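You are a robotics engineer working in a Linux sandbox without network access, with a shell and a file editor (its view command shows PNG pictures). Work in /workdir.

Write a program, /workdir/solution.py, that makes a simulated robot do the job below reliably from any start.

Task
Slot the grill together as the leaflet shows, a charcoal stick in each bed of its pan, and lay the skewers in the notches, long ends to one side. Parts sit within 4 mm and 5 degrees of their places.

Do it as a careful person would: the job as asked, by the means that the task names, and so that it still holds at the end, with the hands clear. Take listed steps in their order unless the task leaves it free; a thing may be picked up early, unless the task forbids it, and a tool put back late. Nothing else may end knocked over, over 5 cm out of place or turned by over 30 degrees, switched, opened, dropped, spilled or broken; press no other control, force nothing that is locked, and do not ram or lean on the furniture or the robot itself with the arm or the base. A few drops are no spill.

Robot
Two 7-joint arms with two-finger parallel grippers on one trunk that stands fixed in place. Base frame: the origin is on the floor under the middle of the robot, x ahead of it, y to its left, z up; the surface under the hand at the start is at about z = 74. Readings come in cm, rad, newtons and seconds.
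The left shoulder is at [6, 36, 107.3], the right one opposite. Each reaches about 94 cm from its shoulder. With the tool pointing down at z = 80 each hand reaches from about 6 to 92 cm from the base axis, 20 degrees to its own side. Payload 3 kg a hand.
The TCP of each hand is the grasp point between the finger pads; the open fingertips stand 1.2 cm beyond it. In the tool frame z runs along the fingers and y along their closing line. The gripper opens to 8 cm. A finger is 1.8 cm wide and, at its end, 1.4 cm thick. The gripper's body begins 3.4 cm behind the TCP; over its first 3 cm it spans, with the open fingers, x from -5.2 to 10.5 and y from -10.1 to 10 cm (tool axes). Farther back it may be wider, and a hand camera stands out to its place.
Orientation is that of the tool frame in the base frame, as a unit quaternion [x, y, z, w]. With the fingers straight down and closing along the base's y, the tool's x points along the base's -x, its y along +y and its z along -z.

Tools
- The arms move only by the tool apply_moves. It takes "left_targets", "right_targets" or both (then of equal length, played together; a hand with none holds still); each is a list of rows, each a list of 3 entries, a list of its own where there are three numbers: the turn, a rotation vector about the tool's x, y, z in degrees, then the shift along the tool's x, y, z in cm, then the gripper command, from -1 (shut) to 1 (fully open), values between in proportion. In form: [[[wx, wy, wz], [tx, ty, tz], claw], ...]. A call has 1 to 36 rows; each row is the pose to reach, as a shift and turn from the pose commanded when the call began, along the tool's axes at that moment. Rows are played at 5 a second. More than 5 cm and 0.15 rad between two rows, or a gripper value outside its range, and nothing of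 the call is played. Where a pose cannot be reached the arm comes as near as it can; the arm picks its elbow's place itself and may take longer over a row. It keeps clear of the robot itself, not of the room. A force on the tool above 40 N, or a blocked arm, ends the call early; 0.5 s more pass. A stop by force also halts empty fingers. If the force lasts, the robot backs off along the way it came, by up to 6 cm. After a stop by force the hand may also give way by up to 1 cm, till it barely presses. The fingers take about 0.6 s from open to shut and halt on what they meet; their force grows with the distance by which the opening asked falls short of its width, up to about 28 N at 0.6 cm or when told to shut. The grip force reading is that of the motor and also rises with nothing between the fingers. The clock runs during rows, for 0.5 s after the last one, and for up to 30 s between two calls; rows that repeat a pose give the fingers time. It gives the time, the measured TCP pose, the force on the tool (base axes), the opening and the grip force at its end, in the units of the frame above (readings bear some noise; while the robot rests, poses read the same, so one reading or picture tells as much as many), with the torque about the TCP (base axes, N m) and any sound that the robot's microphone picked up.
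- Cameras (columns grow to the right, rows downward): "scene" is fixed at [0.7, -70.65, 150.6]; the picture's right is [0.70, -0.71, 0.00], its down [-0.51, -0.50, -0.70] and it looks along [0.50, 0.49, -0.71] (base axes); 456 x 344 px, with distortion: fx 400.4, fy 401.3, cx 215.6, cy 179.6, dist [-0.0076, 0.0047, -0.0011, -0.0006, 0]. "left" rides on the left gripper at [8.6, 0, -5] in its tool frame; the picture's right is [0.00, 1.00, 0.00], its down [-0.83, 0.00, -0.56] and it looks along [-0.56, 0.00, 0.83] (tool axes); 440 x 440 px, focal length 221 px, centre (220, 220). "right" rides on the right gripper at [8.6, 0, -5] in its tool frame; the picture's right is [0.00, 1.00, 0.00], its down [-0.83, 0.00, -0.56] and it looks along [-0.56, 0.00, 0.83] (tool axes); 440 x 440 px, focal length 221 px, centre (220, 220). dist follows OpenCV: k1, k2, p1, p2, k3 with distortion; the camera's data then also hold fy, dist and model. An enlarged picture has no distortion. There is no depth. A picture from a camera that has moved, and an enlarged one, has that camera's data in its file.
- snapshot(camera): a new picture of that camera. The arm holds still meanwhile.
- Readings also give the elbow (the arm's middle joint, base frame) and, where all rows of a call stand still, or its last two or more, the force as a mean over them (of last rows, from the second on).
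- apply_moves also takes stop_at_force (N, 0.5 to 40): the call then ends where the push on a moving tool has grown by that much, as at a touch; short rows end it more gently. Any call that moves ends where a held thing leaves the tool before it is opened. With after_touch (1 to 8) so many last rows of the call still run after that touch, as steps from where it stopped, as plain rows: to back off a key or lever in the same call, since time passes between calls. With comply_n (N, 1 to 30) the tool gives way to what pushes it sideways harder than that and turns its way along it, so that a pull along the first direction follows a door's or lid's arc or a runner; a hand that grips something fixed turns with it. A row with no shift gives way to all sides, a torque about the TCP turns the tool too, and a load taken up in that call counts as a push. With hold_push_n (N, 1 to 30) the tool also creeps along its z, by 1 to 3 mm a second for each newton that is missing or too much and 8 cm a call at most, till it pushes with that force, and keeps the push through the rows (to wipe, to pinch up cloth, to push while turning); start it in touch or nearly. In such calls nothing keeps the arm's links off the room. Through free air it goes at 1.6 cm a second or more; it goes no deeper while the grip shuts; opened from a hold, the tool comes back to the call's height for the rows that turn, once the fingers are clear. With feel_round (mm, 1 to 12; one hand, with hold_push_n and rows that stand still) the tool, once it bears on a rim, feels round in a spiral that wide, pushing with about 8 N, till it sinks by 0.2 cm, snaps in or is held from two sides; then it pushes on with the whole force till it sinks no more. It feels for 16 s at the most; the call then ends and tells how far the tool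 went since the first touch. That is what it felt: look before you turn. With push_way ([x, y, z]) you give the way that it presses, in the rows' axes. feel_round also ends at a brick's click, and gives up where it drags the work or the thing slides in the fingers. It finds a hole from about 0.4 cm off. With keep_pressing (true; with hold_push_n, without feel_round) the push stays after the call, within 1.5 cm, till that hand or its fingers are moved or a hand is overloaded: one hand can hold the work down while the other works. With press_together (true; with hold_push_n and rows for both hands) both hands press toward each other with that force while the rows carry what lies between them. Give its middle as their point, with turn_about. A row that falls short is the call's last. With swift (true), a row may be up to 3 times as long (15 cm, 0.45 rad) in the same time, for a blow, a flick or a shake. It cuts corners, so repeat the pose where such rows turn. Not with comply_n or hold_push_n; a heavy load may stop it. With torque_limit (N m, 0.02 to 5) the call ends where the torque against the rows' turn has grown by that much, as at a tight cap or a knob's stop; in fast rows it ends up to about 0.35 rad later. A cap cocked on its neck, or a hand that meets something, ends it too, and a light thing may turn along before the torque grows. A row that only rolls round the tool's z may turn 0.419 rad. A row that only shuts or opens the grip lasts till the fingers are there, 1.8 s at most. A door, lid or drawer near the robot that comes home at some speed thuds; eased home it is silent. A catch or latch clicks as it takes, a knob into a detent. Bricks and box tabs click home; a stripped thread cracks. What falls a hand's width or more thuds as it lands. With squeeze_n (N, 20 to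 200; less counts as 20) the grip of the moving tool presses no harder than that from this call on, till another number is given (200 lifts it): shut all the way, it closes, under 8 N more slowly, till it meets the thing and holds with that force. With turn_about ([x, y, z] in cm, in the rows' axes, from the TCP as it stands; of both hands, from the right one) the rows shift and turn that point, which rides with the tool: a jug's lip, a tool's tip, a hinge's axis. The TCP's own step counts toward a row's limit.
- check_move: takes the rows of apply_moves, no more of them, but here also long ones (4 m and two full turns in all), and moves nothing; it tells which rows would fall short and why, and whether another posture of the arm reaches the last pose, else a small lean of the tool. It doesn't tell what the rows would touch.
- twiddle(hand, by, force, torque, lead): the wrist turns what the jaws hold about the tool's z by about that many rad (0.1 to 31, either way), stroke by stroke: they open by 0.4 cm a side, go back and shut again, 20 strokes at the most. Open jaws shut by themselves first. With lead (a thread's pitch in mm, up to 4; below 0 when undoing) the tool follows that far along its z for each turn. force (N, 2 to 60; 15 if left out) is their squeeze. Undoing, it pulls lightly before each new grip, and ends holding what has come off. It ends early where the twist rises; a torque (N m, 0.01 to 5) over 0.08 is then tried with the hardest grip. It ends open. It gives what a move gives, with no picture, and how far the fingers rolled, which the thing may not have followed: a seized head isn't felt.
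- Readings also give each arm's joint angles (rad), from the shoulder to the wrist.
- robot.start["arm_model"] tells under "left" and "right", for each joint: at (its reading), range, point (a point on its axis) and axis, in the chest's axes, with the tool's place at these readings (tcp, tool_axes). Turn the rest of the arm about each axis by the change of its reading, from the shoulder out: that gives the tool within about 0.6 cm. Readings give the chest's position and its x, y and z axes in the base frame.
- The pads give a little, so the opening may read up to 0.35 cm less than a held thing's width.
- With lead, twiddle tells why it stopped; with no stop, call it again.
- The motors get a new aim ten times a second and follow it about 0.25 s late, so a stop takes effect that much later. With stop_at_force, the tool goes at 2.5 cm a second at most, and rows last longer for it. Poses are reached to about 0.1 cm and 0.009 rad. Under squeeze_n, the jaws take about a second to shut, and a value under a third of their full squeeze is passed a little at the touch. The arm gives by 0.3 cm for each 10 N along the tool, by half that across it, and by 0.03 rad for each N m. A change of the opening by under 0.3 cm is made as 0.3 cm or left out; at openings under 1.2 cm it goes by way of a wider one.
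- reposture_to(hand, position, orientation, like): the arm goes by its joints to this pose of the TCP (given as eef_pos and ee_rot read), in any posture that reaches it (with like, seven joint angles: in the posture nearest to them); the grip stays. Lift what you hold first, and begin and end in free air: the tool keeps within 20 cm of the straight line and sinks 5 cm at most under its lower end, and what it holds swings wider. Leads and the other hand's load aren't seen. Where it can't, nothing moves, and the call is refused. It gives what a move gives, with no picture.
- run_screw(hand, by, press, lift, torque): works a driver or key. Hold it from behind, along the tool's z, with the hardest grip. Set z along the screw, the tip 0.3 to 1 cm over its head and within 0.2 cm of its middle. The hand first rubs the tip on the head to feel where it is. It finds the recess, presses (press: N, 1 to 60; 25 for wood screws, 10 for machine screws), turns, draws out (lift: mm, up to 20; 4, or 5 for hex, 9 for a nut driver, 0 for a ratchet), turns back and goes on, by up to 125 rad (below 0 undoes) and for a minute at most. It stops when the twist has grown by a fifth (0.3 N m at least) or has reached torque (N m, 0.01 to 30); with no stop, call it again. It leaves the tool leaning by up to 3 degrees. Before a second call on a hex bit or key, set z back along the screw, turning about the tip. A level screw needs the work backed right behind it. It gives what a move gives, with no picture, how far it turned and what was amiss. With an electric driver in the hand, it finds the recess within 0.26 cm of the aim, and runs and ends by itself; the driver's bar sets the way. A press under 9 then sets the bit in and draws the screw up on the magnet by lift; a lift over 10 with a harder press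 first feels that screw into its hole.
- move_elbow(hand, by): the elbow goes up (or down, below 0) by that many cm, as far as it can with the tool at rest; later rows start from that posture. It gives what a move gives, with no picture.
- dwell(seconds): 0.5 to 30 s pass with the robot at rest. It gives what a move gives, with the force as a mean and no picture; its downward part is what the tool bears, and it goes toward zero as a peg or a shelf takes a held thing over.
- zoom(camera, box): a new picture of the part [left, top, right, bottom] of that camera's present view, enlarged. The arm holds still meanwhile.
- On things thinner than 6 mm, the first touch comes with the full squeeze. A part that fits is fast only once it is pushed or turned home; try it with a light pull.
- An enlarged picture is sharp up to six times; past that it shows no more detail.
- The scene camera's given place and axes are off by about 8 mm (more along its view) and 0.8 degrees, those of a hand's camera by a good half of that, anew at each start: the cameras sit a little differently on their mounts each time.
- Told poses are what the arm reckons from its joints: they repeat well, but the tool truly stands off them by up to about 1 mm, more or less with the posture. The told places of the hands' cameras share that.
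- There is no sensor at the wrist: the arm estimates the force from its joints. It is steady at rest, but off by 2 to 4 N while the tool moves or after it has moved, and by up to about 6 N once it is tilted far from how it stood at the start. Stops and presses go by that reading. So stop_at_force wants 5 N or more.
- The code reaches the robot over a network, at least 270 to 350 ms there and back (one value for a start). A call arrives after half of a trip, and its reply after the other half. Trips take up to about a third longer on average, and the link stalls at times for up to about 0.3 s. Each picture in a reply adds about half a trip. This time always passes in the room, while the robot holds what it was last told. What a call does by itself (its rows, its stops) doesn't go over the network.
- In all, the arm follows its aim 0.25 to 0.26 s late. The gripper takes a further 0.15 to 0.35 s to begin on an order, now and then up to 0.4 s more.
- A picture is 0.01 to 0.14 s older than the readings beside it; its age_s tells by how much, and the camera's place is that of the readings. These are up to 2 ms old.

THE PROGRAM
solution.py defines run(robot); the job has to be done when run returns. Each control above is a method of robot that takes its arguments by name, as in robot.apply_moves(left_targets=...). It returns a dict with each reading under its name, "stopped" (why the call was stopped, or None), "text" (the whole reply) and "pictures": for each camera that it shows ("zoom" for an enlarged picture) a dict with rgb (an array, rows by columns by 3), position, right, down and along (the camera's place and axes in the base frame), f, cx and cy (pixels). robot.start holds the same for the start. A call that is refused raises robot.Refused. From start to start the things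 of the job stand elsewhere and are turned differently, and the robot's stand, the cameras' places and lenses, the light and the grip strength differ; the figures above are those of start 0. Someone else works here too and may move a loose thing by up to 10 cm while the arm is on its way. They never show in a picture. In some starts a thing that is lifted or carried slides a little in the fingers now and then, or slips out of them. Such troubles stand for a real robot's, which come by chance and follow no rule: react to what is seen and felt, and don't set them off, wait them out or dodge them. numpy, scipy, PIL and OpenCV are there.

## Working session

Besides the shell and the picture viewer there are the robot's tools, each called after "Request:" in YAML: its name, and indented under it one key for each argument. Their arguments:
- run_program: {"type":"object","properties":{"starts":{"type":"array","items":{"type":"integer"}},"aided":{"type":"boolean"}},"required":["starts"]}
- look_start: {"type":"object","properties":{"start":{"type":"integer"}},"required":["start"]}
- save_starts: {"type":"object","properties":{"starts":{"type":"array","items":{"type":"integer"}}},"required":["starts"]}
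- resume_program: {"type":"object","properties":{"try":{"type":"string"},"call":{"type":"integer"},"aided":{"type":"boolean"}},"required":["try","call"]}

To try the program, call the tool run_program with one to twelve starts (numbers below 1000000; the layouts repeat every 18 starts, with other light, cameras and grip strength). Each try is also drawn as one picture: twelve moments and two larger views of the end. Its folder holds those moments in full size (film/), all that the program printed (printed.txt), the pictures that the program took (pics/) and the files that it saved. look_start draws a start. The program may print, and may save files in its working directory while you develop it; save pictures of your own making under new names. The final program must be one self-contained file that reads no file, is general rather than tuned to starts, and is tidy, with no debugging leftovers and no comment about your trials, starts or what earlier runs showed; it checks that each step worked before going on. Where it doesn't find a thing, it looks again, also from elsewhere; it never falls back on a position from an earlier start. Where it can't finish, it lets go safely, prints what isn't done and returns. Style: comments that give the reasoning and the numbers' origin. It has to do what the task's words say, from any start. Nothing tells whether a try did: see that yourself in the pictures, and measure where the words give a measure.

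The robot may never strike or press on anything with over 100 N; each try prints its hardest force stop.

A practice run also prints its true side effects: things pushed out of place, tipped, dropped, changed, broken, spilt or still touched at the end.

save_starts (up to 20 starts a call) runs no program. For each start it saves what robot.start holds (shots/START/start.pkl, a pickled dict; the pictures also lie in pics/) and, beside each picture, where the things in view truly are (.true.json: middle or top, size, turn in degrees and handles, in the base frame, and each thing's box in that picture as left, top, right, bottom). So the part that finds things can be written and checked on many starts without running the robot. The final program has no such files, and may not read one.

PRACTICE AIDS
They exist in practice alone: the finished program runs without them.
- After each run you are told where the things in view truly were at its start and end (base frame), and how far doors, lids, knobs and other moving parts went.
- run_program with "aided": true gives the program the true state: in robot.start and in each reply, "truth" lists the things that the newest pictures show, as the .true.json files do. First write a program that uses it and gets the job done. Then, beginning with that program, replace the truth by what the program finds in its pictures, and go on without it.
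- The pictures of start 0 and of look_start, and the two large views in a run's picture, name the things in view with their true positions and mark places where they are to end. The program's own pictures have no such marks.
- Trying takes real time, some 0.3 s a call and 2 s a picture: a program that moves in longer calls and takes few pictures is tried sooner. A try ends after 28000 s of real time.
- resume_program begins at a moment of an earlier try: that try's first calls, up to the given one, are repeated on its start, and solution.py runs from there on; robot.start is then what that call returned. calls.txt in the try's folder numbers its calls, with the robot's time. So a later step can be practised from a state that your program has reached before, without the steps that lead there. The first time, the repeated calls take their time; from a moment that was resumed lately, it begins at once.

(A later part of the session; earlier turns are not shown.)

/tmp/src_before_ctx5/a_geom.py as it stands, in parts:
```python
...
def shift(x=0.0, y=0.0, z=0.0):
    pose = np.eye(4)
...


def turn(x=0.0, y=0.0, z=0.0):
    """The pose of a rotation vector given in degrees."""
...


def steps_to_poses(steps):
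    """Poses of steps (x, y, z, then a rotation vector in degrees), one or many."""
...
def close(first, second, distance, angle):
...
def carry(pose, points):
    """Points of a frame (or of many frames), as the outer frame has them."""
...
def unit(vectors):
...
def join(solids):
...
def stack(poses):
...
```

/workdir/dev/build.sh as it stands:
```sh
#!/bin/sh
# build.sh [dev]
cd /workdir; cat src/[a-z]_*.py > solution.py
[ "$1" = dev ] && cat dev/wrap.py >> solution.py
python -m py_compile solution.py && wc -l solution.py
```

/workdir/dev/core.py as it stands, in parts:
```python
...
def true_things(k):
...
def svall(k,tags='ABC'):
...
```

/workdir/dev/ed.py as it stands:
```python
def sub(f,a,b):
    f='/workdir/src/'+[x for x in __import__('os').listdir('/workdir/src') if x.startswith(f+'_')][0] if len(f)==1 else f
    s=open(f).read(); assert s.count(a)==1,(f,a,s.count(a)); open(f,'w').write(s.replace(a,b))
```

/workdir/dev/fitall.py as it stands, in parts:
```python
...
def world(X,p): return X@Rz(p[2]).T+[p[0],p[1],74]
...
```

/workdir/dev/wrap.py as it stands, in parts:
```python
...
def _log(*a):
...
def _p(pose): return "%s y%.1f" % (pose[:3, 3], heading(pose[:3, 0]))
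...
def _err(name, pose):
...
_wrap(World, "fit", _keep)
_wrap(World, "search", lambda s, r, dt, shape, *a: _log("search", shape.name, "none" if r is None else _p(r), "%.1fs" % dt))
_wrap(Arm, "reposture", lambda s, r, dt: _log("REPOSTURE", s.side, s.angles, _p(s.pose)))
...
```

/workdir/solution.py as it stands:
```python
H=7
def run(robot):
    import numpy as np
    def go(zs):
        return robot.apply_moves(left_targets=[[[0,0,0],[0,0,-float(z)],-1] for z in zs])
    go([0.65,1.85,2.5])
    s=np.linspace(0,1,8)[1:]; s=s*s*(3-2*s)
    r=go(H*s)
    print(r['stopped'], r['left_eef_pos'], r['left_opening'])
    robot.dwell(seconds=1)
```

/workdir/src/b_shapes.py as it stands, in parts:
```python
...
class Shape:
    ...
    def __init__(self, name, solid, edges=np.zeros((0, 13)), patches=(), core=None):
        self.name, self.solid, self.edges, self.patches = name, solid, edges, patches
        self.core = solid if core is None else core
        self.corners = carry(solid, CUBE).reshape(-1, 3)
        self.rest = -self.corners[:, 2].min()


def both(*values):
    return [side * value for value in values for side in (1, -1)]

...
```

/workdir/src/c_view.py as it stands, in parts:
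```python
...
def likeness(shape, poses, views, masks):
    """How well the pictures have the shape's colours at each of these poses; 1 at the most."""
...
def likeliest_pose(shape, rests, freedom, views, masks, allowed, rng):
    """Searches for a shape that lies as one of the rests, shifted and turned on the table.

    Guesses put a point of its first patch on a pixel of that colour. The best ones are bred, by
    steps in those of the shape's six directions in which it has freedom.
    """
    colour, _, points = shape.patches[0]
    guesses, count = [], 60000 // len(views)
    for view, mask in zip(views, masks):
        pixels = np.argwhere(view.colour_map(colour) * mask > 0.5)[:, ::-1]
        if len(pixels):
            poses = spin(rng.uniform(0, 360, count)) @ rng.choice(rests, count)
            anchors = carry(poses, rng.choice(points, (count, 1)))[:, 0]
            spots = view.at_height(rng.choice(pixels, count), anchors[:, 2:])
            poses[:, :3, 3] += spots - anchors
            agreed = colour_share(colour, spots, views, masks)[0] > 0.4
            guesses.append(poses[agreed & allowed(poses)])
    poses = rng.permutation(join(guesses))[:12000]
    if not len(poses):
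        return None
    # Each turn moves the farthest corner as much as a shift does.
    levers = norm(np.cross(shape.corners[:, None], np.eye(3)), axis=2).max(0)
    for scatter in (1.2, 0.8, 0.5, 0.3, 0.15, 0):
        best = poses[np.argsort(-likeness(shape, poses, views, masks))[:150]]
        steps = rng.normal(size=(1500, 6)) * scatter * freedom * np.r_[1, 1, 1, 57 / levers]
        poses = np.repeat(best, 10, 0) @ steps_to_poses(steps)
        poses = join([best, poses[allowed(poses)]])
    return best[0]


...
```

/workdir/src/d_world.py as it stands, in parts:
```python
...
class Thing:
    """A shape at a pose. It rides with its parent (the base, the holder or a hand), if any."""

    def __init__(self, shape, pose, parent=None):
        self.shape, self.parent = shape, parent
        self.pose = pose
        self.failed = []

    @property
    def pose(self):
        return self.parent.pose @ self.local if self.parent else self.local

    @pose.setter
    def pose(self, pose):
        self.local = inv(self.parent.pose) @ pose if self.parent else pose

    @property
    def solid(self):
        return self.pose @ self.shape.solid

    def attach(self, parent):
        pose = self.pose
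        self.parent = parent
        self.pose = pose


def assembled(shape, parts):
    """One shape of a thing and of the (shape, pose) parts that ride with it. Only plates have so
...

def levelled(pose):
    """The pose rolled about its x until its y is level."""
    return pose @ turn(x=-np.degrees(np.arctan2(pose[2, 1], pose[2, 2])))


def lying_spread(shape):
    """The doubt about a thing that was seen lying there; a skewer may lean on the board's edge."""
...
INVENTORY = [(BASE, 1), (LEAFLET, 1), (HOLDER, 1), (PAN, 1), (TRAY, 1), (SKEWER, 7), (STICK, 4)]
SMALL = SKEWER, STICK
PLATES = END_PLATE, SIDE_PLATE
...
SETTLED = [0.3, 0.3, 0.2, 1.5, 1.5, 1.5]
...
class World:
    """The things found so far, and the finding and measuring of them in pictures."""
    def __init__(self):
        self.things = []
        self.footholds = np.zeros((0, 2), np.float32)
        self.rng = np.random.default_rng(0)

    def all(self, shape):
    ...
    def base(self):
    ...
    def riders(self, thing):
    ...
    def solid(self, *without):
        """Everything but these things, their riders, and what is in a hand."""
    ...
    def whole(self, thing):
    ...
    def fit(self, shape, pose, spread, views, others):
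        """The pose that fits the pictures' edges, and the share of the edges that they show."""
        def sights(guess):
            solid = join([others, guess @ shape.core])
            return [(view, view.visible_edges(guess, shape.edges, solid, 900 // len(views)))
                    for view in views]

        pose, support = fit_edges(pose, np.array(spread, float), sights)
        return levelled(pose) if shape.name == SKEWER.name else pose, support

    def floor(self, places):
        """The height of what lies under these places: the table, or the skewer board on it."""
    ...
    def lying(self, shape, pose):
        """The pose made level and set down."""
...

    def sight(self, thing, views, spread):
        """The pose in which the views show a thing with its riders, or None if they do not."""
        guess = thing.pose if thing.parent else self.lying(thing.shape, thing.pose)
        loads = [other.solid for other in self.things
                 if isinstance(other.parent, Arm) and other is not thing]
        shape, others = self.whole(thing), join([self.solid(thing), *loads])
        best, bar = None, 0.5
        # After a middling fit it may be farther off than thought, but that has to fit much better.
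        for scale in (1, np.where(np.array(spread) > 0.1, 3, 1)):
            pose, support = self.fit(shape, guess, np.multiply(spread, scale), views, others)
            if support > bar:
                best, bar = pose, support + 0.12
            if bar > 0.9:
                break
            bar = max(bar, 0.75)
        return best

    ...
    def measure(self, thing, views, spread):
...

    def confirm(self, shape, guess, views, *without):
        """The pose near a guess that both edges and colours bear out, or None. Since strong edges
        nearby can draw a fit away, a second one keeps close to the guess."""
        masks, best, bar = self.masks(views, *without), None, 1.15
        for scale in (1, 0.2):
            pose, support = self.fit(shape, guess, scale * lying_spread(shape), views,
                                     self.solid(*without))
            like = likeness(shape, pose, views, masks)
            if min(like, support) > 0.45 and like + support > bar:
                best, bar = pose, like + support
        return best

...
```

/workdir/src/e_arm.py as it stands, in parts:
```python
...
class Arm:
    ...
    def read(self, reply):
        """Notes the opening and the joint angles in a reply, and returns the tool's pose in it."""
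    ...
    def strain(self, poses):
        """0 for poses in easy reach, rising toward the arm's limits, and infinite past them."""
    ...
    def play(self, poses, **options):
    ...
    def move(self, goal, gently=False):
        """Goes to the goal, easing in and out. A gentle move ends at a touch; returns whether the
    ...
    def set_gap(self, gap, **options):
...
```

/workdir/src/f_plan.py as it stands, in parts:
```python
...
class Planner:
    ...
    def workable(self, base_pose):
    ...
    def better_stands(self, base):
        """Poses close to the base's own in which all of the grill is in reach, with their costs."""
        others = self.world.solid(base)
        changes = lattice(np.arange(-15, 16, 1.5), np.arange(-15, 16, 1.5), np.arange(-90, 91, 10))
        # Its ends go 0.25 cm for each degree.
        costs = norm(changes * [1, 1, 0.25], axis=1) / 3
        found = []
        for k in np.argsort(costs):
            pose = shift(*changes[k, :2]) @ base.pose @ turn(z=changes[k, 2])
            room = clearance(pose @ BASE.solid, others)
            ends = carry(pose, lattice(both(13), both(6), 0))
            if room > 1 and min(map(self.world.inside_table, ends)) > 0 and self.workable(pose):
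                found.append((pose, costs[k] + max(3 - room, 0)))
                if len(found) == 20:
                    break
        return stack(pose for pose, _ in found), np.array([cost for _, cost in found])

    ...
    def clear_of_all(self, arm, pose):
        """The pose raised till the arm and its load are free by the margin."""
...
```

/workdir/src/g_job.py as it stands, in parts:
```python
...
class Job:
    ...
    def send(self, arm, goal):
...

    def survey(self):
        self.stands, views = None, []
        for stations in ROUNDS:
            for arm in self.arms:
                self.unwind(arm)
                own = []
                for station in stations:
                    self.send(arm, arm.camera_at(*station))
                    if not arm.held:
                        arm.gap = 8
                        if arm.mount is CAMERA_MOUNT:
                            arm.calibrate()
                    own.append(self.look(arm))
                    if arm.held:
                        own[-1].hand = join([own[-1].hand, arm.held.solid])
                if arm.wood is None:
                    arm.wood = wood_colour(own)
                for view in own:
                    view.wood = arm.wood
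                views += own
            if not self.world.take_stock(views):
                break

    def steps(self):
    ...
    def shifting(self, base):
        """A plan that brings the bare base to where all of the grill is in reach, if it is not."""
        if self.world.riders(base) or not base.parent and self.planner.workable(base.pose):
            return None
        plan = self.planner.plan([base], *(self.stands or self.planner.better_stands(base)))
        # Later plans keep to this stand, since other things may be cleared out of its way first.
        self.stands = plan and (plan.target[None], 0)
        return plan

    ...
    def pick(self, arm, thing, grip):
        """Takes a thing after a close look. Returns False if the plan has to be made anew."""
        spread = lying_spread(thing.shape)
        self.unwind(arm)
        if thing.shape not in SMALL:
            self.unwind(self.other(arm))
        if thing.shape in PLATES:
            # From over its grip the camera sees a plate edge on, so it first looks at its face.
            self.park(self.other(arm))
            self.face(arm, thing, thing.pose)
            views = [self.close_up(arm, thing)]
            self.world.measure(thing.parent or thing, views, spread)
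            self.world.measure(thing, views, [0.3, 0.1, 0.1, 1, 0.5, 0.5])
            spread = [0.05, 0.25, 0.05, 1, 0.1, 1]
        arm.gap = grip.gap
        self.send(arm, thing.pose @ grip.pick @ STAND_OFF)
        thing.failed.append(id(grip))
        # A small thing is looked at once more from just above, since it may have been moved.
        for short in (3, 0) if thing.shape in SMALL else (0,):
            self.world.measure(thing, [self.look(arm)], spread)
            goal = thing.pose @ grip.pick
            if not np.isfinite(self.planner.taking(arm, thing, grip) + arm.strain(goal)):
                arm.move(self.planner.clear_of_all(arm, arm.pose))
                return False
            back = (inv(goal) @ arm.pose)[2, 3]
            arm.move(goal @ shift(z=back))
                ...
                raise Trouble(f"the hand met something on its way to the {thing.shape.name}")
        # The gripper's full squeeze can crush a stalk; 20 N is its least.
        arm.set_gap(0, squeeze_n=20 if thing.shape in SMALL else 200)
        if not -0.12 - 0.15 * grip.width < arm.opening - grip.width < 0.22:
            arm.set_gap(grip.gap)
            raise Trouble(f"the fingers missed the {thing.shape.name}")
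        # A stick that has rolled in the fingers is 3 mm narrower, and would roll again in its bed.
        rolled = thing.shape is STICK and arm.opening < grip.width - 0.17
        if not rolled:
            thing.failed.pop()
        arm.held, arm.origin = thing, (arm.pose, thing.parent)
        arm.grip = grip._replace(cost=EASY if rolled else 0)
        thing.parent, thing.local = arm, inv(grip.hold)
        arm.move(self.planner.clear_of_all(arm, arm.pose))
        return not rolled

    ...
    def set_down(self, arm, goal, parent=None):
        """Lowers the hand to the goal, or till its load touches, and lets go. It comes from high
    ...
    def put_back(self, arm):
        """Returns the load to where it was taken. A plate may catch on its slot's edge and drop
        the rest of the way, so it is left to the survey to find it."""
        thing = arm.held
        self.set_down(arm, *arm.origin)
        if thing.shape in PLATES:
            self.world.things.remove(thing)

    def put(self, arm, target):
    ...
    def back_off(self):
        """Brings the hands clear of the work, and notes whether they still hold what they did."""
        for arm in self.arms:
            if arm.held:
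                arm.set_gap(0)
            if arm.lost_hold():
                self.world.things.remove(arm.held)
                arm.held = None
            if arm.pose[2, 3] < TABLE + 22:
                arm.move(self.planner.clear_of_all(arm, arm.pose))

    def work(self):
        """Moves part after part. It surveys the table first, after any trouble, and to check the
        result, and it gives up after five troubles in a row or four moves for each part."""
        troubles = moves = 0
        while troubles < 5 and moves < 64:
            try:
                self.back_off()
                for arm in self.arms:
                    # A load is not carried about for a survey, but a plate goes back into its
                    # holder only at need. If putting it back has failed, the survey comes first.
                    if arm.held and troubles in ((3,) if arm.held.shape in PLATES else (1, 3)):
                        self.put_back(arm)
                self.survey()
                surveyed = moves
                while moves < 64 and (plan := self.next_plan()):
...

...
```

View /workdir/pics/a.png

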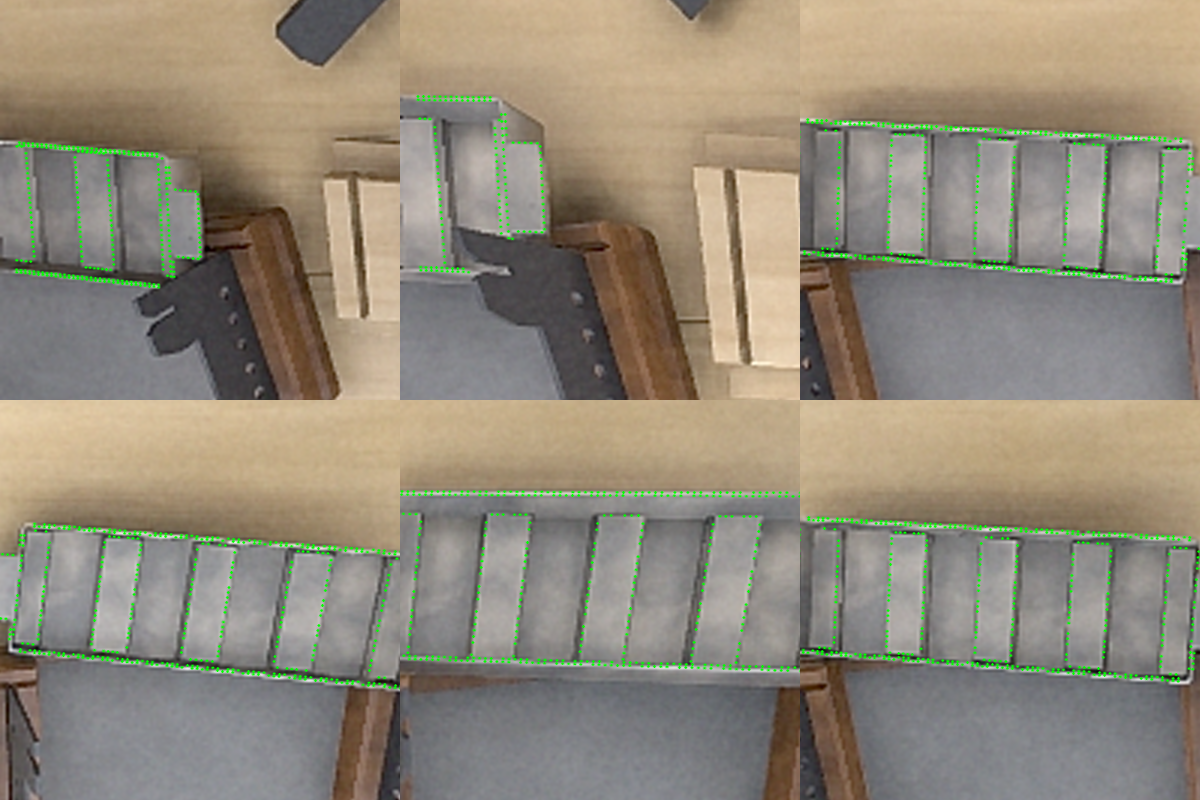

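```bash
cd /workdir; cat > /tmp/e.py <<'EOF'
exec(open('/workdir/dev/ed.py').read())
sub('c','''    # Each turn moves the farthest corner as much as a shift does.
    levers = norm(np.cross(shape.corners[:, None], np.eye(3)), axis=2).max(0)
''','')
sub('c','scatter * freedom * np.r_[1, 1, 1, 57 / levers]','scatter * freedom * shape.unit_step')
sub('b','''        self.rest = -self.corners[:, 2].min()
''','''        self.rest = -self.corners[:, 2].min()
        # In each of the six directions, the step that moves the farthest corner by 1 cm.
        levers = norm(np.cross(self.corners[:, None], np.eye(3)), axis=2).max(0)
        self.unit_step = np.r_[1, 1, 1, np.degrees(1 / levers)]
''')
s=open('/workdir/src/d_world.py').read()
a=s.index('    def confirm(self')
s=s[:a]+'''    def confirm(self, shape, guess, spread, views, *without):
        """The merit and the pose of a find near a guess that both edges and colours bear out.
        Since strong edges nearby can draw a fit away, a second one keeps close to the guess."""
        masks, best, bar = self.masks(views, *without), None, 1.15
        for scale in (1, 0.2):
            pose, support = self.fit(shape, guess, scale * spread, views, self.solid(*without))
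            like = likeness(shape, pose, views, masks)
            if min(like, support) > 0.45 and like + support > bar:
                best, bar = pose, like + support
        return bar, best

    def search(self, shape, views, *without, fell_at=None):
        """The merit and the pose of a find among the things not yet known. It is taken to lie
        level, unless it is looked for round the place where it fell."""
        if fell_at is None:
            tilts, boards = np.eye(4)[None], range(1 + (shape in SMALL))
            freedom, spread = np.array([1, 1, 0, 0, 0, 1]), lying_spread(shape)
        else:
            tilts, boards = steps_to_poses(self.rng.normal(size=(200, 6)) * [0, 0, 0, 25, 15, 0]), (0, 1, 2)
            freedom, spread = np.array([1, 1, 0.5, 0.5, 0.5, 1]), 0.6 * shape.unit_step
        rests = stack(shift(z=TABLE + board - lowest(shape, tilt)) @ tilt for tilt in tilts for board in boards)
        masks, refuted = self.masks(views, *without), []

        def allowed(poses):
            # Nearer than 22 cm stands the robot itself.
            places = poses[:, :3, 3]
            tests = [places[:, 0] > 22, norm(places[:, :2], axis=1) < 130]
            if fell_at is not None:
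                tests += [norm((places - fell_at)[:, :2], axis=1) < 25,
                          abs(lowest(shape, poses) - TABLE - 1.3) < 2]
            elif shape in SMALL:
                tests.append(abs(places[:, 2] - shape.rest - self.floor(places)) < 0.5)
            return np.all(tests + [norm(places - place, axis=1) > 3 for place in refuted], 0)

        for _ in range(3):
            guess = likeliest_pose(shape, rests, freedom, views, masks, allowed, self.rng)
            if guess is None:
                break
            merit, pose = self.confirm(shape, guess, spread, views, *without)
            if pose is not None:
                return merit, pose
            refuted.append(guess[:3, 3])
        return 1.15, None

    def lose(self, thing):
        """Notes that it is no longer known where a thing is."""
        thing.attach(None)
        self.things.remove(thing)
        self.lost.append(thing)

    def enter(self, shape, pose, parent=None, askew=False):
        """Notes a find. If it is a thing that was lost, its failed grips still count."""
        thing = Thing(shape, pose, parent, askew)
        for lost in [lost for lost in self.lost if lost.shape is shape][:1]:
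            self.lost.remove(lost)
            thing.failed = lost.failed
        self.things.append(thing)
        return thing

    def check_table(self, views):
        """Checks what stands on the table. What a grip has failed on is looked for afresh."""
        for thing in [thing for thing in self.things if thing.parent is None]:
            if self.riders(thing):
                pose = self.sight(thing, views, thing.spread)
                if pose is None:
                    _, pose = self.search(self.whole(thing), views, thing)
                if pose is not None:
                    thing.pose = pose
            elif thing.shape is not HOLDER:
                _, pose = self.confirm(thing.shape, self.guess(thing), thing.spread, views, thing)
                if pose is None or thing.failed:
                    self.lose(thing)
                else:
                    thing.pose = pose

    def check_grill(self, views):
        """Checks the loose parts that lie uppermost on the grill. A close look has told their
        places better than a survey does, so they count as moved only if they are far off."""
        parts = self.riders(self.base) if self.base else []
        covered = any(part.shape is SKEWER for part in parts)
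        for part in parts:
            if part.shape is SKEWER or part.shape is STICK and not covered:
                pose = self.sight(part, views, SETTLED)
                if pose is None:
                    self.lose(part)
                elif not close(pose, part.pose, 0.6, 6):
                    part.pose = pose

    def check_holder(self, views):
        """Looks for lost plates in the holder's vacant slots, anywhere along them. A plate that
        is there shows over two thirds of its edges, one that is not under half."""
        for holder, (shape, slot) in itertools.product(self.all(HOLDER), HOLDER_PLACES):
            for plate in self.riders(holder):
                if plate.failed and abs(plate.local[1, 3] - slot[1, 3]) < 2:
                    self.lose(plate)
            vacant = all(abs(plate.local[1, 3] - slot[1, 3]) > 2 for plate in self.riders(holder))
            if vacant and len(self.all(shape)) < 2:
                pose, support = max((self.fit(shape, holder.pose @ slot @ shift(x), [0.6, 0.3, 0.05, 1, 0.1, 1],
                                              views, self.solid()) for x in (0, *both(1.5, 3))),
                                    key=lambda fit: fit[1])
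                if support > 0.58:
                    self.enter(shape, pose, holder)

    def find(self, shape, views):
        """Looks for one more thing of this shape; returns whether there is one."""
        parts = HOLDER_PLACES if shape is HOLDER else []
        merit, pose = self.search(assembled(shape, parts) if parts else shape, views)
        askew = False
        for lost in [lost for lost in self.lost if lost.shape is shape]:
            # With its greater freedom, a leaning pose has to fit clearly better than a level one.
            rival_merit, rival = self.search(shape, views, fell_at=lost.pose[:3, 3])
            if rival_merit > merit + 0.15:
                merit, pose, askew = rival_merit, rival, True
        if pose is None:
            return False
        thing = self.enter(shape, pose, askew=askew)
        self.things += [Thing(part, pose @ place, thing) for part, place in parts]
        # What is large stands on the table with all of its foot; a skewer may overhang.
        foot = carry(pose, shape.corners * (shape is not SKEWER))[:, :2]
        self.footholds = np.vstack([self.footholds, foot], dtype=np.float32)
        return True

    def take_stock(self, views):
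        """Checks what is known and looks for what is not; returns whether all things are found."""
        self.check_table(views)
        self.check_grill(views)
        self.check_holder(views)
        for shape, count in INVENTORY:
            while len(self.all(shape)) < count and self.find(shape, views):
                pass
        return not self.lost and all(len(self.all(shape)) == count for shape, count in INVENTORY)
'''
open('/workdir/src/d_world.py','w').write(s)
sub('d','''    """A shape at a pose. It rides with its parent (the base, the holder or a hand), if any."""

    def __init__(self, shape, pose, parent=None):
        self.shape, self.parent = shape, parent
        self.pose = pose
        self.failed = []
''','''    """A shape at a pose. It rides with its parent (the base, the holder or a hand), if any, and
    it is askew if it has fallen so that it does not lie level."""

    def __init__(self, shape, pose, parent=None, askew=False):
        self.shape, self.parent, self.askew = shape, parent, askew
        self.pose = pose
        self.failed = []
''')
sub('d','''    def attach(self, parent):
        pose = self.pose
        self.parent = parent
''','''    @property
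    def spread(self):
        """The doubt about its pose after a survey."""
        return 0.3 * self.shape.unit_step if self.askew else lying_spread(self.shape)

    def attach(self, parent):
        pose = self.pose
        self.parent, self.askew = parent, False
''')
sub('d','''def levelled(pose):
    """The pose rolled about its x until its y is level."""
    return pose @ turn(x=-np.degrees(np.arctan2(pose[2, 1], pose[2, 2])))
''','''def righted(shape, pose):
    """A pose that fills the same place, rolled as far upright as the shape's symmetry allows."""
    roll = np.degrees(np.arctan2(pose[2, 1], pose[2, 2]))
    return pose @ turn(x=-{SKEWER.name: roll, STICK.name: 60 * round(roll / 60)}.get(shape.name, 0))


def lowest(shape, poses):
    return carry(poses, shape.corners)[..., 2].min(-1)
''')
sub('d','return levelled(pose) if shape.name == SKEWER.name else pose, support','return righted(shape, pose), support')
sub('d','''        self.things = []
''','''        self.things, self.lost = [], []
''')
sub('d','''    def sight(self, thing, views, spread):
        """The pose in which the views show a thing with its riders, or None if they do not."""
        guess = thing.pose if thing.parent else self.lying(thing.shape, thing.pose)
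''','''    def guess(self, thing):
        return thing.pose if thing.parent or thing.askew else self.lying(thing.shape, thing.pose)

    def sight(self, thing, views, spread):
        """The pose in which the views show a thing with its riders, or None if they do not."""
        guess = self.guess(thing)
''')
sub('g','''            if not self.world.take_stock(views):
                break
''','''            if self.world.take_stock(views) and not thorough:
                break
''')
sub('g','def survey(self):','def survey(self, thorough=False):')
sub('g','''                self.survey()
''','''                self.survey(thorough=troubles > 1)
''')
sub('g','spread = lying_spread(thing.shape)\n        self.unwind','spread = thing.spread\n        self.unwind')
sub('g','''            self.world.measure(thing.parent or thing, views, spread)
''','''            self.world.measure(thing.parent, views, spread)
''')
sub('g','''        """Returns the load to where it was taken. A plate may catch on its slot's edge and drop
        the rest of the way, so it is left to the survey to find it."""
        thing = arm.held
        self.set_down(arm, *arm.origin)
        if thing.shape in PLATES:
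            self.world.things.remove(thing)
''','''        """Returns the load to where it was taken. Off the grill it may catch on something and
        drop the rest of the way, so it is left to the survey to find it."""
        thing = arm.held
        self.set_down(arm, *arm.origin)
        if thing.parent is not self.world.base:
            self.world.lose(thing)
''')
sub('g','self.world.things.remove(arm.held)','self.world.lose(arm.held)')
sub('g','''        if self.world.riders(base) or not base.parent and self.planner.workable(base.pose):
            return None
''','''        stands_well = not (base.parent or base.askew) and self.planner.workable(base.pose)
        if stands_well or self.world.riders(base):
            return None
''')
sub('f','''        others = self.world.solid(base)
''','''        others, own = self.world.solid(base), self.world.lying(BASE, base.pose)
''')
sub('f','pose = shift(*changes[k, :2]) @ base.pose @ turn(z=changes[k, 2])','pose = shift(*changes[k, :2]) @ own @ turn(z=changes[k, 2])')
sub('/workdir/dev/wrap.py','''lambda s, r, dt, shape, *a: _log("search", shape.name, "none" if r is None else _p(r), "%.1fs" % dt))''','''lambda s, r, dt, shape, *a, **k: _log("SEARCH" if k else "search", shape.name, "none" if r[1] is None else "%s up %s merit %.2f %s" % (_p(r[1]), r[1][:3, 2], r[0], _err(shape.name, r[1])), "%.1fs" % dt))''')
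EOF
python /tmp/e.py; grep -n "levelled\|lying_spread" src/*.py | cut -c1-150; cat dev/stock.py | head -30
```

```text
src/d_world.py:29:        return 0.3 * self.shape.unit_step if self.askew else lying_spread(self.shape)
src/d_world.py:59:def lying_spread(shape):
src/d_world.py:180:            freedom, spread = np.array([1, 1, 0, 0, 0, 1]), lying_spread(shape)
src/g_job.py:226:            world.base.pose = world.expect(pan, [view], lying_spread(PAN)) @ inv(pan.local)
src/g_job.py:229:            world.measure(world.base, views, lying_spread(BASE))
src/g_job.py:269:        self.world.measure(thing, views, SETTLED if watched else lying_spread(thing.shape))
src/g_job.py:297:            self.world.measure(thing, [self.look(arm)], lying_spread(thing.shape))
exec(open('/workdir/dev/core.py').read())
_cf=World.confirm; _fit=World.fit; sups=[]
def fit(s,shape,*a):
    r=_fit(s,shape,*a); sups.append(r); return r
def confirm(s,shape,guess,views,*w):
    sups.clear(); r=_cf(s,shape,guess,views,*w)
    p,sp=next((e for e in sups if e[0] is r),sups[0])
    out.append('%s%s %.2f/%.2f'%(shape.name[-4:],'' if r is not None else '!',likeness(shape,p,views,s.masks(views,*w)),sp)); return r
World.fit=fit; World.confirm=confirm
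for k in map(int,sys.argv[1:]):
    out=[]; V=svall(k,'ABCD'); W=World(); t=time.time(); m=W.take_stock(list(V.values()))
    pickle.dump([(t.shape.name,t.pose) for t in W.things],open(f'/workdir/dev/w{k}.pkl','wb'))
    worst={}
    for s,p in true_things(k):
        c=[t for t in W.all(s)]
        if c:
            mid=np.array([[3.15*(s is SKEWER),0,0]])
            e=min(norm(carry(t.pose,mid)-carry(p,mid)) for t in c); worst[s.name[:4]]=max(worst.get(s.name[:4],0),round(float(e),2))
    lo={}
    for o in out:
        n,v=o.rsplit(' ',1); lo.setdefault(n,[]).append(v)
    print(k,m,max(worst.items(),key=lambda e:e[1]),' '.join('%s %s'%(n,min(v,key=lambda s:sum(map(float,s.split('/'))))) for n,v in lo.items()),'%.0fs'%(time.time()-t),flush=True)
```

```bash
cd /workdir; cat > /tmp/e.py <<'EOF'
exec(open('/workdir/dev/ed.py').read())
s=open('/workdir/src/d_world.py').read()
a=s.index('    def check_holder(self'); b=s.index('    def find(self')
s=s[:a]+'''    def check_slots(self, views):
        """Looks for lost plates in the vacant slots of the holder and the grill, anywhere along
        them. A plate that is there shows over two thirds of its edges, one that is not under half."""
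        slots = [(holder, *place) for holder in self.all(HOLDER) for place in HOLDER_PLACES]
        slots += [(base, shape, place) for base in self.all(BASE)
                  for shape, places in leaflet_steps(1) if shape in PLATES for place in places]
        for parent, shape, slot in slots:
            plates = [inv(slot) @ plate.local for plate in self.riders(parent) if plate.shape is shape]
            if len(self.all(shape)) < 2 and all(abs(plate[1, 3]) > 2 for plate in plates):
                fits = [self.fit(shape, parent.pose @ slot @ shift(x), [0.6, 0.3, 0.05, 1, 0.1, 1],
                                 views, self.solid()) for x in (0, *both(1.5, 3))]
                pose, support = max(fits, key=lambda fit: fit[1])
                if support > 0.58:
                    self.enter(shape, pose, parent)

'''+s[b:]
open('/workdir/src/d_world.py','w').write(s)
sub('d','''        """Checks what stands on the table. What a grip has failed on is looked for afresh."""
''','''        """Checks what stands on the table. What a grip has failed on is looked for afresh."""
        for thing in [thing for thing in self.things if thing.failed]:
            if thing.parent in (None, *self.all(HOLDER)):
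                self.lose(thing)
''')
sub('d','if pose is None or thing.failed:','if pose is None:')
sub('d','self.check_holder(views)','self.check_slots(views)')
sub('g','''        thing.failed.append(id(grip))
''','')
sub('g','''        spread = thing.spread
''','''        spread = thing.spread
        thing.failed.append(id(grip))
''')
sub('g','''        if not rolled:
            thing.failed.pop()
''','''        thing.failed = []
''')
EOF
python /tmp/e.py; cat > dev/stock.py <<'EOF'
exec(open('/workdir/dev/core.py').read())
_cf=World.confirm
def confirm(s,shape,*a):
    r=_cf(s,shape,*a); out.append((shape.name[-4:]+('' if r[1] is not None else '!'),r[0])); return r
World.confirm=confirm
for k in map(int,sys.argv[1:]):
    out=[]; V=svall(k,'ABCD'); W=World(); t=time.time(); m=W.take_stock(list(V.values()))
    pickle.dump([(t.shape.name,t.pose) for t in W.things],open(f'/workdir/dev/w{k}.pkl','wb'))
    worst={}
    for s,p in true_things(k):
        c=[t for t in W.all(s)]
        if c:
            mid=np.array([[3.15*(s is SKEWER),0,0]])
            e=min(norm(carry(t.pose,mid)-carry(p,mid)) for t in c); worst[s.name[:4]]=max(worst.get(s.name[:4],0),round(float(e),2))
    lo={}
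    for n,v in out: lo.setdefault(n,[]).append(v)
    print(k,m,max(worst.items(),key=lambda e:e[1]),' '.join('%s %.2f'%(n,min(v)) for n,v in lo.items()),'%.0fs'%(time.time()-t),flush=True)
EOF
(python dev/stock.py 0 1 2 3 4 5 6 7 8 > /tmp/s1 & python dev/stock.py 9 10 11 12 13 14 15 16 17 > /tmp/s2; wait); cat /tmp/s1 /tmp/s2
```

```text
0 True ('char', 0.27) base 1.83 flet 1.64 lder 1.73 pan 1.78 oard 1.79 ewer 1.65 tick 1.92 15s
1 True ('char', 0.18) base 1.77 flet 1.58 lder 1.66 pan 1.69 oard 1.73 ewer 1.70 tick 1.76 16s
2 True ('skew', 0.18) base 1.79 flet 1.69 lder 1.67 pan 1.73 oard 1.54 ewer 1.79 tick 1.85 16s
3 True ('side', 0.2) base 1.84 flet 1.66 lder 1.64 pan 1.68 oard 1.69 ewer 1.71 tick 1.79 17s
4 True ('pan', 0.13) base 1.87 flet 1.61 lder 1.66 pan 1.71 oard 1.76 ewer 1.63 tick 1.67 15s
5 True ('skew', 0.21) base 1.87 flet 1.66 lder 1.65 pan 1.76 oard 1.78 ewer 1.55 tick 1.89 15s
6 True ('skew', 0.16) base 1.80 flet 1.61 lder 1.73 pan 1.73 oard 1.70 ewer 1.76 tick 1.89 15s
7 True ('skew', 0.32) base 1.84 flet 1.52 lder 1.59 pan 1.71 oard 1.63 ewer 1.55 tick 1.66 17s
8 True ('skew', 0.33) base 1.84 flet 1.67 lder 1.74 pan 1.71 oard 1.69 ewer 1.78 tick 1.88 15s
9 True ('pan', 0.33) base 1.69 flet 1.79 lder 1.62 pan 1.79 oard 1.53 ewer 1.51 tick 1.78 16s
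10 True ('skew', 0.39) base 1.87 flet 1.62 lder 1.68 pan 1.79 oard 1.74 ewer 1.48 tick 1.86 16s
11 True ('pan', 0.26) base 1.78 flet 1.53 lder 1.52 pan 1.67 oard 1.71 ewer 1.50 tick 1.70 19s
12 True ('skew', 0.27) base 1.90 flet 1.69 lder 1.69 pan 1.78 oard 1.80 ewer 1.73 tick 1.87 16s
13 True ('skew', 0.21) base 1.77 flet 1.69 lder 1.59 pan 1.76 oard 1.72 ewer 1.75 tick 1.75 16s
14 True ('skew', 0.24) base 1.82 flet 1.67 lder 1.64 pan 1.70 oard 1.83 ewer 1.77 tick 1.64 14s
15 True ('skew', 0.3) base 1.63 flet 1.57 lder 1.68 pan 1.82 oard 1.69 ewer 1.51 tick 1.76 15s
16 True ('pan', 0.17) base 1.85 flet 1.72 lder 1.74 pan 1.74 oard 1.79 ewer 1.85 tick 1.90 16s
17 True ('char', 0.17) base 1.85 flet 1.64 lder 1.62 pan 1.73 oard 1.71 ewer 1.81 tick 1.86 15s
```

```bash
cd /workdir; cat > dev/fault.py <<'EOF'

# ================================================================ fault injection
_put = Job.put
_F = {"rng": None, "count": {}}
_RATES = {"pan": (1.0, 1), "base": (0.7, 1), "charcoal stick": (0.4, 2), "skewer": (0.4, 3), "end plate": (0.15, 1), "side plate": (0.15, 1)}
def _faulty_put(job, arm, target):
    thing = arm.held; name = thing.shape.name
    if _F["rng"] is None: _F["rng"] = np.random.default_rng(int(abs(arm.robot.start["left_eef_pos"][0]) * 100) + _SEED)
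    rng = _F["rng"]; rate, most = _RATES[name]
    if _F["count"].get(name, 0) < most and rng.uniform() < rate and arm.origin[1] is not job.world.base and close(arm.pose, arm.origin[0], 8, 10):
        _F["count"][name] = _F["count"].get(name, 0) + 1
        way = unit(((target @ inv(thing.local))[:3, 3] - arm.pose[:3, 3]) * [1, 1, 0])
        if thing.shape in PLATES: goal = shift(z=rng.uniform(4, 12)) @ arm.origin[0]
        else:
            goal = shift(*(way * rng.uniform(0, _FAR) + rng.normal(size=3) * [2, 2, 0] + UP * rng.uniform(3, 12))) @ arm.origin[0] @ turn(*rng.normal(size=3) * [6, 6, 15])
            goal = job.planner.clear_of_all(arm, shift(z=-2) @ goal)
        if np.isfinite(arm.strain(goal)):
            job.send(arm, goal); _log("INJECT", name, _p(thing.pose)); print("(drop %s)" % name, end=" ")
            arm.set_gap(arm.grip.width + 0.35); arm.set_gap(arm.grip.width + 2); arm.play([shift(z=3) @ arm.pose] * 2); arm.set_gap(0); arm.move(arm.pose)
    _put(job, arm, target)
Job.put = _faulty_put
EOF
dev/build.sh dev; (echo "_SEED=1; _FAR=7"; cat dev/fault.py) >> solution.py; python dev/dry.py q 6 2>&1 | tail -2
```

```text
1844 solution.py
    ~~~~~~~~~~~^^^^^^^^^^^^^^^^^^^^^^^
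TypeError: dry.<locals>.<lambda>() got an unexpected keyword argument 'thorough'
```

Request:
run_program:
  starts: [2,7,8,13]
  aided: true

```text
start 2: the program ran to its end; ended at 2230 s after 834 calls; force stops 0; side effects: sg skewer2 on the floor; picture: runs/025_start2/film.png
truly, at the start (base frame, cm): grill base middle [65.2, -9.0, 76.0], turned -84.0 degrees; grill end plate middle [59.1, 14.8, 79.8], turned -94.0 degrees; notched side plate middle [59.6, 22.7, 78.6], turned -4.0 degrees; grill end plate middle [58.8, 10.8, 79.8], turned -94.0 degrees; notched side plate middle [59.3, 18.8, 78.6], turned -4.0 degrees; charcoal pan middle [48.7, -9.2, 75.2], turned 83.0 degrees; charcoal stick middle [79.3, 30.7, 75.5], turned 45.0 degrees; charcoal stick middle [43.6, 11.1, 75.5], turned -139.0 degrees; charcoal stick middle [57.0, 32.1, 75.5], turned -3.0 degrees; charcoal stick middle [82.3, 18.4, 75.5], turned 13.0 degrees; pork skewer middle [48.0, -39.9, 76.1], turned -5.0 degrees; pork skewer middle [42.2, -38.2, 75.1], turned 178.0 degrees; pork skewer middle [56.6, -40.7, 76.1], turned -5.0 degrees; pork skewer middle [60.8, -41.1, 76.1], turned -5.0 degrees; pork skewer middle [65.1, -41.5, 76.1], turned -5.0 degrees; pork skewer middle [69.4, -41.9, 76.1], turned -5.0 degrees
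truly, at the end (base frame, cm): grill base middle [65.2, -9.0, 76.0], turned -84.0 degrees; grill end plate middle [64.1, 3.5, 80.6], turned -84.0 degrees; notched side plate middle [60.8, -9.4, 84.4], turned -84.0 degrees; grill end plate middle [66.4, -21.4, 80.6], turned -84.0 degrees; notched side plate middle [69.7, -8.5, 84.4], turned -84.0 degrees; charcoal pan middle [65.3, -9.0, 81.7], turned 95.0 degrees; charcoal stick middle [65.6, -11.8, 82.4], turned 96.0 degrees; charcoal stick middle [66.2, -17.2, 82.4], turned 95.0 degrees; charcoal stick middle [65.1, -6.3, 82.4], turned -85.0 degrees; charcoal stick middle [64.5, -0.7, 82.4], turned 96.0 degrees; pork skewer middle [61.1, 0.9, 87.6], turned -85.0 degrees; pork skewer middle [19.2, -33.6, 1.1], turned -155.0 degrees; pork skewer middle [62.1, -9.3, 87.6], turned -85.0 degrees; pork skewer middle [62.4, -12.6, 87.6], turned -85.0 degrees; pork skewer middle [62.7, -16.0, 87.6], turned 95.0 degrees; pork skewer middle [61.5, -2.5, 87.6], turned -85.0 degrees
(drop pan) #91 Trouble: the pan slipped out of the fingers.
(drop charcoal stick) #149 Trouble: the charcoal stick slipped out of the fingers.
(drop charcoal stick) #184 Trouble: the charcoal stick slipped out of the fingers.
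(drop side plate) #324 Trouble: the side plate slipped out of the fingers.
(drop skewer) #446 Trouble: the skewer slipped out of the fingers.
(drop skewer) #525 Trouble: the skewer slipped out of the fingers.
(drop skewer) #561 Trouble: the skewer slipped out of the fingers.
#607 Trouble: the skewer is not where it should be.
#687 Trouble: no skewer is to be seen.
#724 Trouble: no skewer is to be seen.
#762 Trouble: no skewer is to be seen.
#798 Trouble: no skewer is to be seen.
#834 Trouble: no skewer is to be seen.
Not done: 1 x skewer.
calls 834 time 2229 cpu 224

start 7: the program ran to its end; ended at 1676 s after 674 calls; force stops 0; side effects: none; picture: runs/025_start7/film.png
truly, at the start (base frame, cm): grill base middle [65.5, 2.4, 76.0], turned -87.0 degrees; grill end plate middle [58.9, 29.8, 79.8], turned -95.0 degrees; notched side plate middle [59.6, 37.8, 78.6], turned -5.0 degrees; grill end plate middle [58.6, 25.8, 79.8], turned -95.0 degrees; notched side plate middle [59.3, 33.8, 78.6], turned -5.0 degrees; charcoal pan middle [47.6, 3.1, 75.2], turned 75.0 degrees; charcoal stick middle [45.6, 49.7, 75.5], turned 39.0 degrees; charcoal stick middle [43.2, 22.8, 75.5], turned 173.0 degrees; charcoal stick middle [62.3, 52.5, 75.5], turned 53.0 degrees; charcoal stick middle [81.5, 12.2, 75.5], turned 66.0 degrees; pork skewer middle [49.2, -31.8, 76.1], turned 4.0 degrees; pork skewer middle [53.5, -31.5, 76.1], turned 4.0 degrees; pork skewer middle [57.8, -31.3, 76.1], turned 4.0 degrees; pork skewer middle [62.1, -31.0, 76.1], turned 4.0 degrees; pork skewer middle [66.4, -30.7, 76.1], turned 4.0 degrees; pork skewer middle [70.6, -30.4, 76.1], turned 4.0 degrees
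truly, at the end (base frame, cm): grill base middle [65.5, 2.4, 76.0], turned -87.0 degrees; grill end plate middle [64.7, 14.9, 80.6], turned -87.0 degrees; notched side plate middle [61.0, 2.1, 84.4], turned -86.0 degrees; grill end plate middle [66.2, -10.1, 80.6], turned -87.0 degrees; notched side plate middle [70.0, 2.6, 84.4], turned -87.0 degrees; charcoal pan middle [65.4, 2.1, 81.7], turned 94.0 degrees; charcoal stick middle [65.3, 4.9, 82.4], turned -87.0 degrees; charcoal stick middle [66.0, -6.1, 82.4], turned 94.0 degrees; charcoal stick middle [65.6, -0.7, 82.4], turned -87.0 degrees; charcoal stick middle [65.0, 10.4, 82.4], turned 93.0 degrees; pork skewer middle [62.0, 9.0, 87.6], turned -87.0 degrees; pork skewer middle [61.7, 12.4, 87.6], turned -87.0 degrees; pork skewer middle [62.0, 5.6, 87.6], turned -87.0 degrees; pork skewer middle [62.2, 2.2, 87.6], turned -87.0 degrees; pork skewer middle [62.8, -4.6, 87.6], turned -87.0 degrees; pork skewer middle [63.0, -8.0, 87.6], turned -87.0 degrees
(drop end plate) #42 Trouble: the end plate slipped out of the fingers.
(drop pan) #120 Trouble: the pan slipped out of the fingers.
#172 Trouble: the right arm did not get where it was sent.
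(drop charcoal stick) #231 Trouble: the charcoal stick slipped out of the fingers.
(drop skewer) #376 Trouble: the skewer slipped out of the fingers.
(drop skewer) #435 Trouble: the skewer slipped out of the fingers.
(drop skewer) #471 Trouble: the skewer slipped out of the fingers.
The grill is built and laid.
calls 674 time 1675 cpu 125

start 8: the program ran to its end; ended at 471 s after 185 calls; force stops 0; side effects: none; picture: runs/025_start8/film.png
truly, at the start (base frame, cm): grill base middle [67.0, -7.7, 76.0], turned -169.0 degrees; grill end plate middle [51.4, 11.8, 79.8], turned -89.0 degrees; notched side plate middle [51.3, 19.8, 78.6], turned 1.0 degrees; grill end plate middle [51.5, 7.8, 79.8], turned -89.0 degrees; notched side plate middle [51.4, 15.8, 78.6], turned 1.0 degrees; charcoal pan middle [33.0, -13.6, 75.2], turned -88.0 degrees; charcoal stick middle [42.7, 31.6, 75.5], turned -85.0 degrees; charcoal stick middle [42.9, -5.8, 75.5], turned -40.0 degrees; charcoal stick middle [80.3, 17.5, 75.5], turned 38.0 degrees; charcoal stick middle [67.1, 9.4, 75.5], turned 177.0 degrees; pork skewer middle [38.7, -50.5, 76.1], turned 9.0 degrees; pork skewer middle [43.0, -49.8, 76.1], turned 9.0 degrees; pork skewer middle [47.2, -49.1, 76.1], turned 9.0 degrees; pork skewer middle [53.4, -47.3, 76.1], turned 5.0 degrees; pork skewer middle [42.5, -23.8, 75.1], turned 178.0 degrees; pork skewer middle [60.0, -47.1, 76.1], turned 9.0 degrees
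truly, at the end (base frame, cm): grill base middle [67.0, -7.7, 76.0], turned -169.0 degrees; grill end plate middle [79.2, -5.3, 80.6], turned -169.0 degrees; notched side plate middle [51.3, 19.8, 78.6], turned 1.0 degrees; grill end plate middle [54.7, -10.2, 80.6], turned -169.0 degrees; notched side plate middle [51.3, 15.8, 78.6], turned 1.0 degrees; charcoal pan middle [67.1, -7.8, 81.7], turned -169.0 degrees; charcoal stick middle [42.7, 31.6, 75.5], turned -85.0 degrees; charcoal stick middle [43.0, -5.8, 75.5], turned -40.0 degrees; charcoal stick middle [70.1, 11.8, 75.5], turned -165.0 degrees; charcoal stick middle [66.6, 9.2, 75.5], turned -176.0 degrees; pork skewer middle [38.7, -50.5, 76.1], turned 9.0 degrees; pork skewer middle [43.0, -49.8, 76.1], turned 9.0 degrees; pork skewer middle [47.2, -49.1, 76.1], turned 9.0 degrees; pork skewer middle [53.4, -47.3, 76.1], turned 5.0 degrees; pork skewer middle [42.6, -23.7, 75.1], turned 178.0 degrees; pork skewer middle [60.0, -47.1, 76.1], turned 9.0 degrees
(drop pan) #88 Trouble: the pan slipped out of the fingers.
(drop charcoal stick) #166 Trouble: the charcoal stick slipped out of the fingers.
Not done: 4 x charcoal stick, 2 x side plate, 7 x skewer.
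s, *a, **k); after(s, r, time.process_time() - t, *a, **k); return r
                                 ~^^^^^^^^^^^^
  File "solution.py", line 815, in search
    guess = likeliest_pose(shape, rests, freedom, views, masks, allowed, self.rng)
  File "solution.py", line 581, in likeliest_pose
    poses = np.repeat(best, 10, 0) @ steps_to_poses(steps)
            ~~~~~~~~~~~~~~~~~~~~~~~^~~~~~~~~~~~~~~~~~~~~~~
ValueError: operands could not be broadcast together with remapped shapes [original->remapped]: (950,4,4)->(950,newaxis,newaxis) (1500,4,4)->(1500,newaxis,newaxis)  and requested shape (4,4)

calls 185 time 470 cpu 63

start 13: the program ran to its end; ended at 1955 s after 779 calls; force stops 0; side effects: none; picture: runs/025_start13/film.png
truly, at the start (base frame, cm): grill base middle [65.5, -15.0, 76.0], turned -90.0 degrees; grill end plate middle [60.0, 10.0, 79.8], turned -90.0 degrees; notched side plate middle [60.0, 18.0, 78.6], turned 0.0 degrees; grill end plate middle [60.0, 6.0, 79.8], turned -90.0 degrees; notched side plate middle [60.0, 14.0, 78.6], turned 0.0 degrees; charcoal pan middle [49.0, -15.0, 75.2], turned -90.0 degrees; charcoal stick middle [71.2, 5.2, 75.5], turned 12.0 degrees; charcoal stick middle [74.7, 32.0, 75.5], turned -116.0 degrees; charcoal stick middle [45.2, 25.1, 75.5], turned -51.0 degrees; charcoal stick middle [60.3, 32.9, 75.5], turned 77.0 degrees; pork skewer middle [40.1, -42.9, 75.1], turned 20.0 degrees; pork skewer middle [50.9, -45.2, 76.1], turned 0.0 degrees; pork skewer middle [55.2, -45.2, 76.1], turned 0.0 degrees; pork skewer middle [59.5, -45.2, 76.1], turned 0.0 degrees; pork skewer middle [63.8, -45.2, 76.1], turned 0.0 degrees; pork skewer middle [68.1, -45.2, 76.1], turned 0.0 degrees
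truly, at the end (base frame, cm): grill base middle [70.8, -16.0, 76.0], turned -90.0 degrees; grill end plate middle [70.8, -3.5, 80.6], turned -90.0 degrees; notched side plate middle [66.3, -16.0, 84.4], turned -90.0 degrees; grill end plate middle [70.8, -28.5, 80.6], turned -90.0 degrees; notched side plate middle [75.3, -16.0, 84.4], turned -90.0 degrees; charcoal pan middle [70.7, -15.8, 81.7], turned -90.0 degrees; charcoal stick middle [70.7, -24.1, 82.4], turned 90.0 degrees; charcoal stick middle [70.7, -18.6, 82.4], turned -90.0 degrees; charcoal stick middle [70.8, -7.6, 82.4], turned -91.0 degrees; charcoal stick middle [70.7, -13.1, 82.4], turned -90.0 degrees; pork skewer middle [67.7, -19.4, 87.6], turned 90.0 degrees; pork skewer middle [67.8, -9.2, 87.6], turned -90.0 degrees; pork skewer middle [67.7, -12.6, 87.6], turned -90.0 degrees; pork skewer middle [67.8, -16.0, 87.6], turned -90.0 degrees; pork skewer middle [67.7, -22.8, 87.6], turned -90.0 degrees; pork skewer middle [67.7, -5.8, 87.6], turned -90.0 degrees
(drop charcoal stick) #44 Trouble: the charcoal stick slipped out of the fingers.
#118 Trouble: the end plate slipped out of the fingers.
(drop pan) #173 Trouble: the pan slipped out of the fingers.
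(drop charcoal stick) #269 Trouble: the charcoal stick slipped out of the fingers.
(drop skewer) #428 Trouble: the skewer slipped out of the fingers.
(drop skewer) #523 Trouble: the skewer slipped out of the fingers.
(drop skewer) #580 Trouble: the skewer slipped out of the fingers.
#614 Trouble: the skewer is not where it should be.
The right arm keeps its posture (it found no way there; nothing moved).
#656 Trouble: the skewer is not where it should be.
The grill is built and laid.
calls 778 time 1955 cpu 167
```

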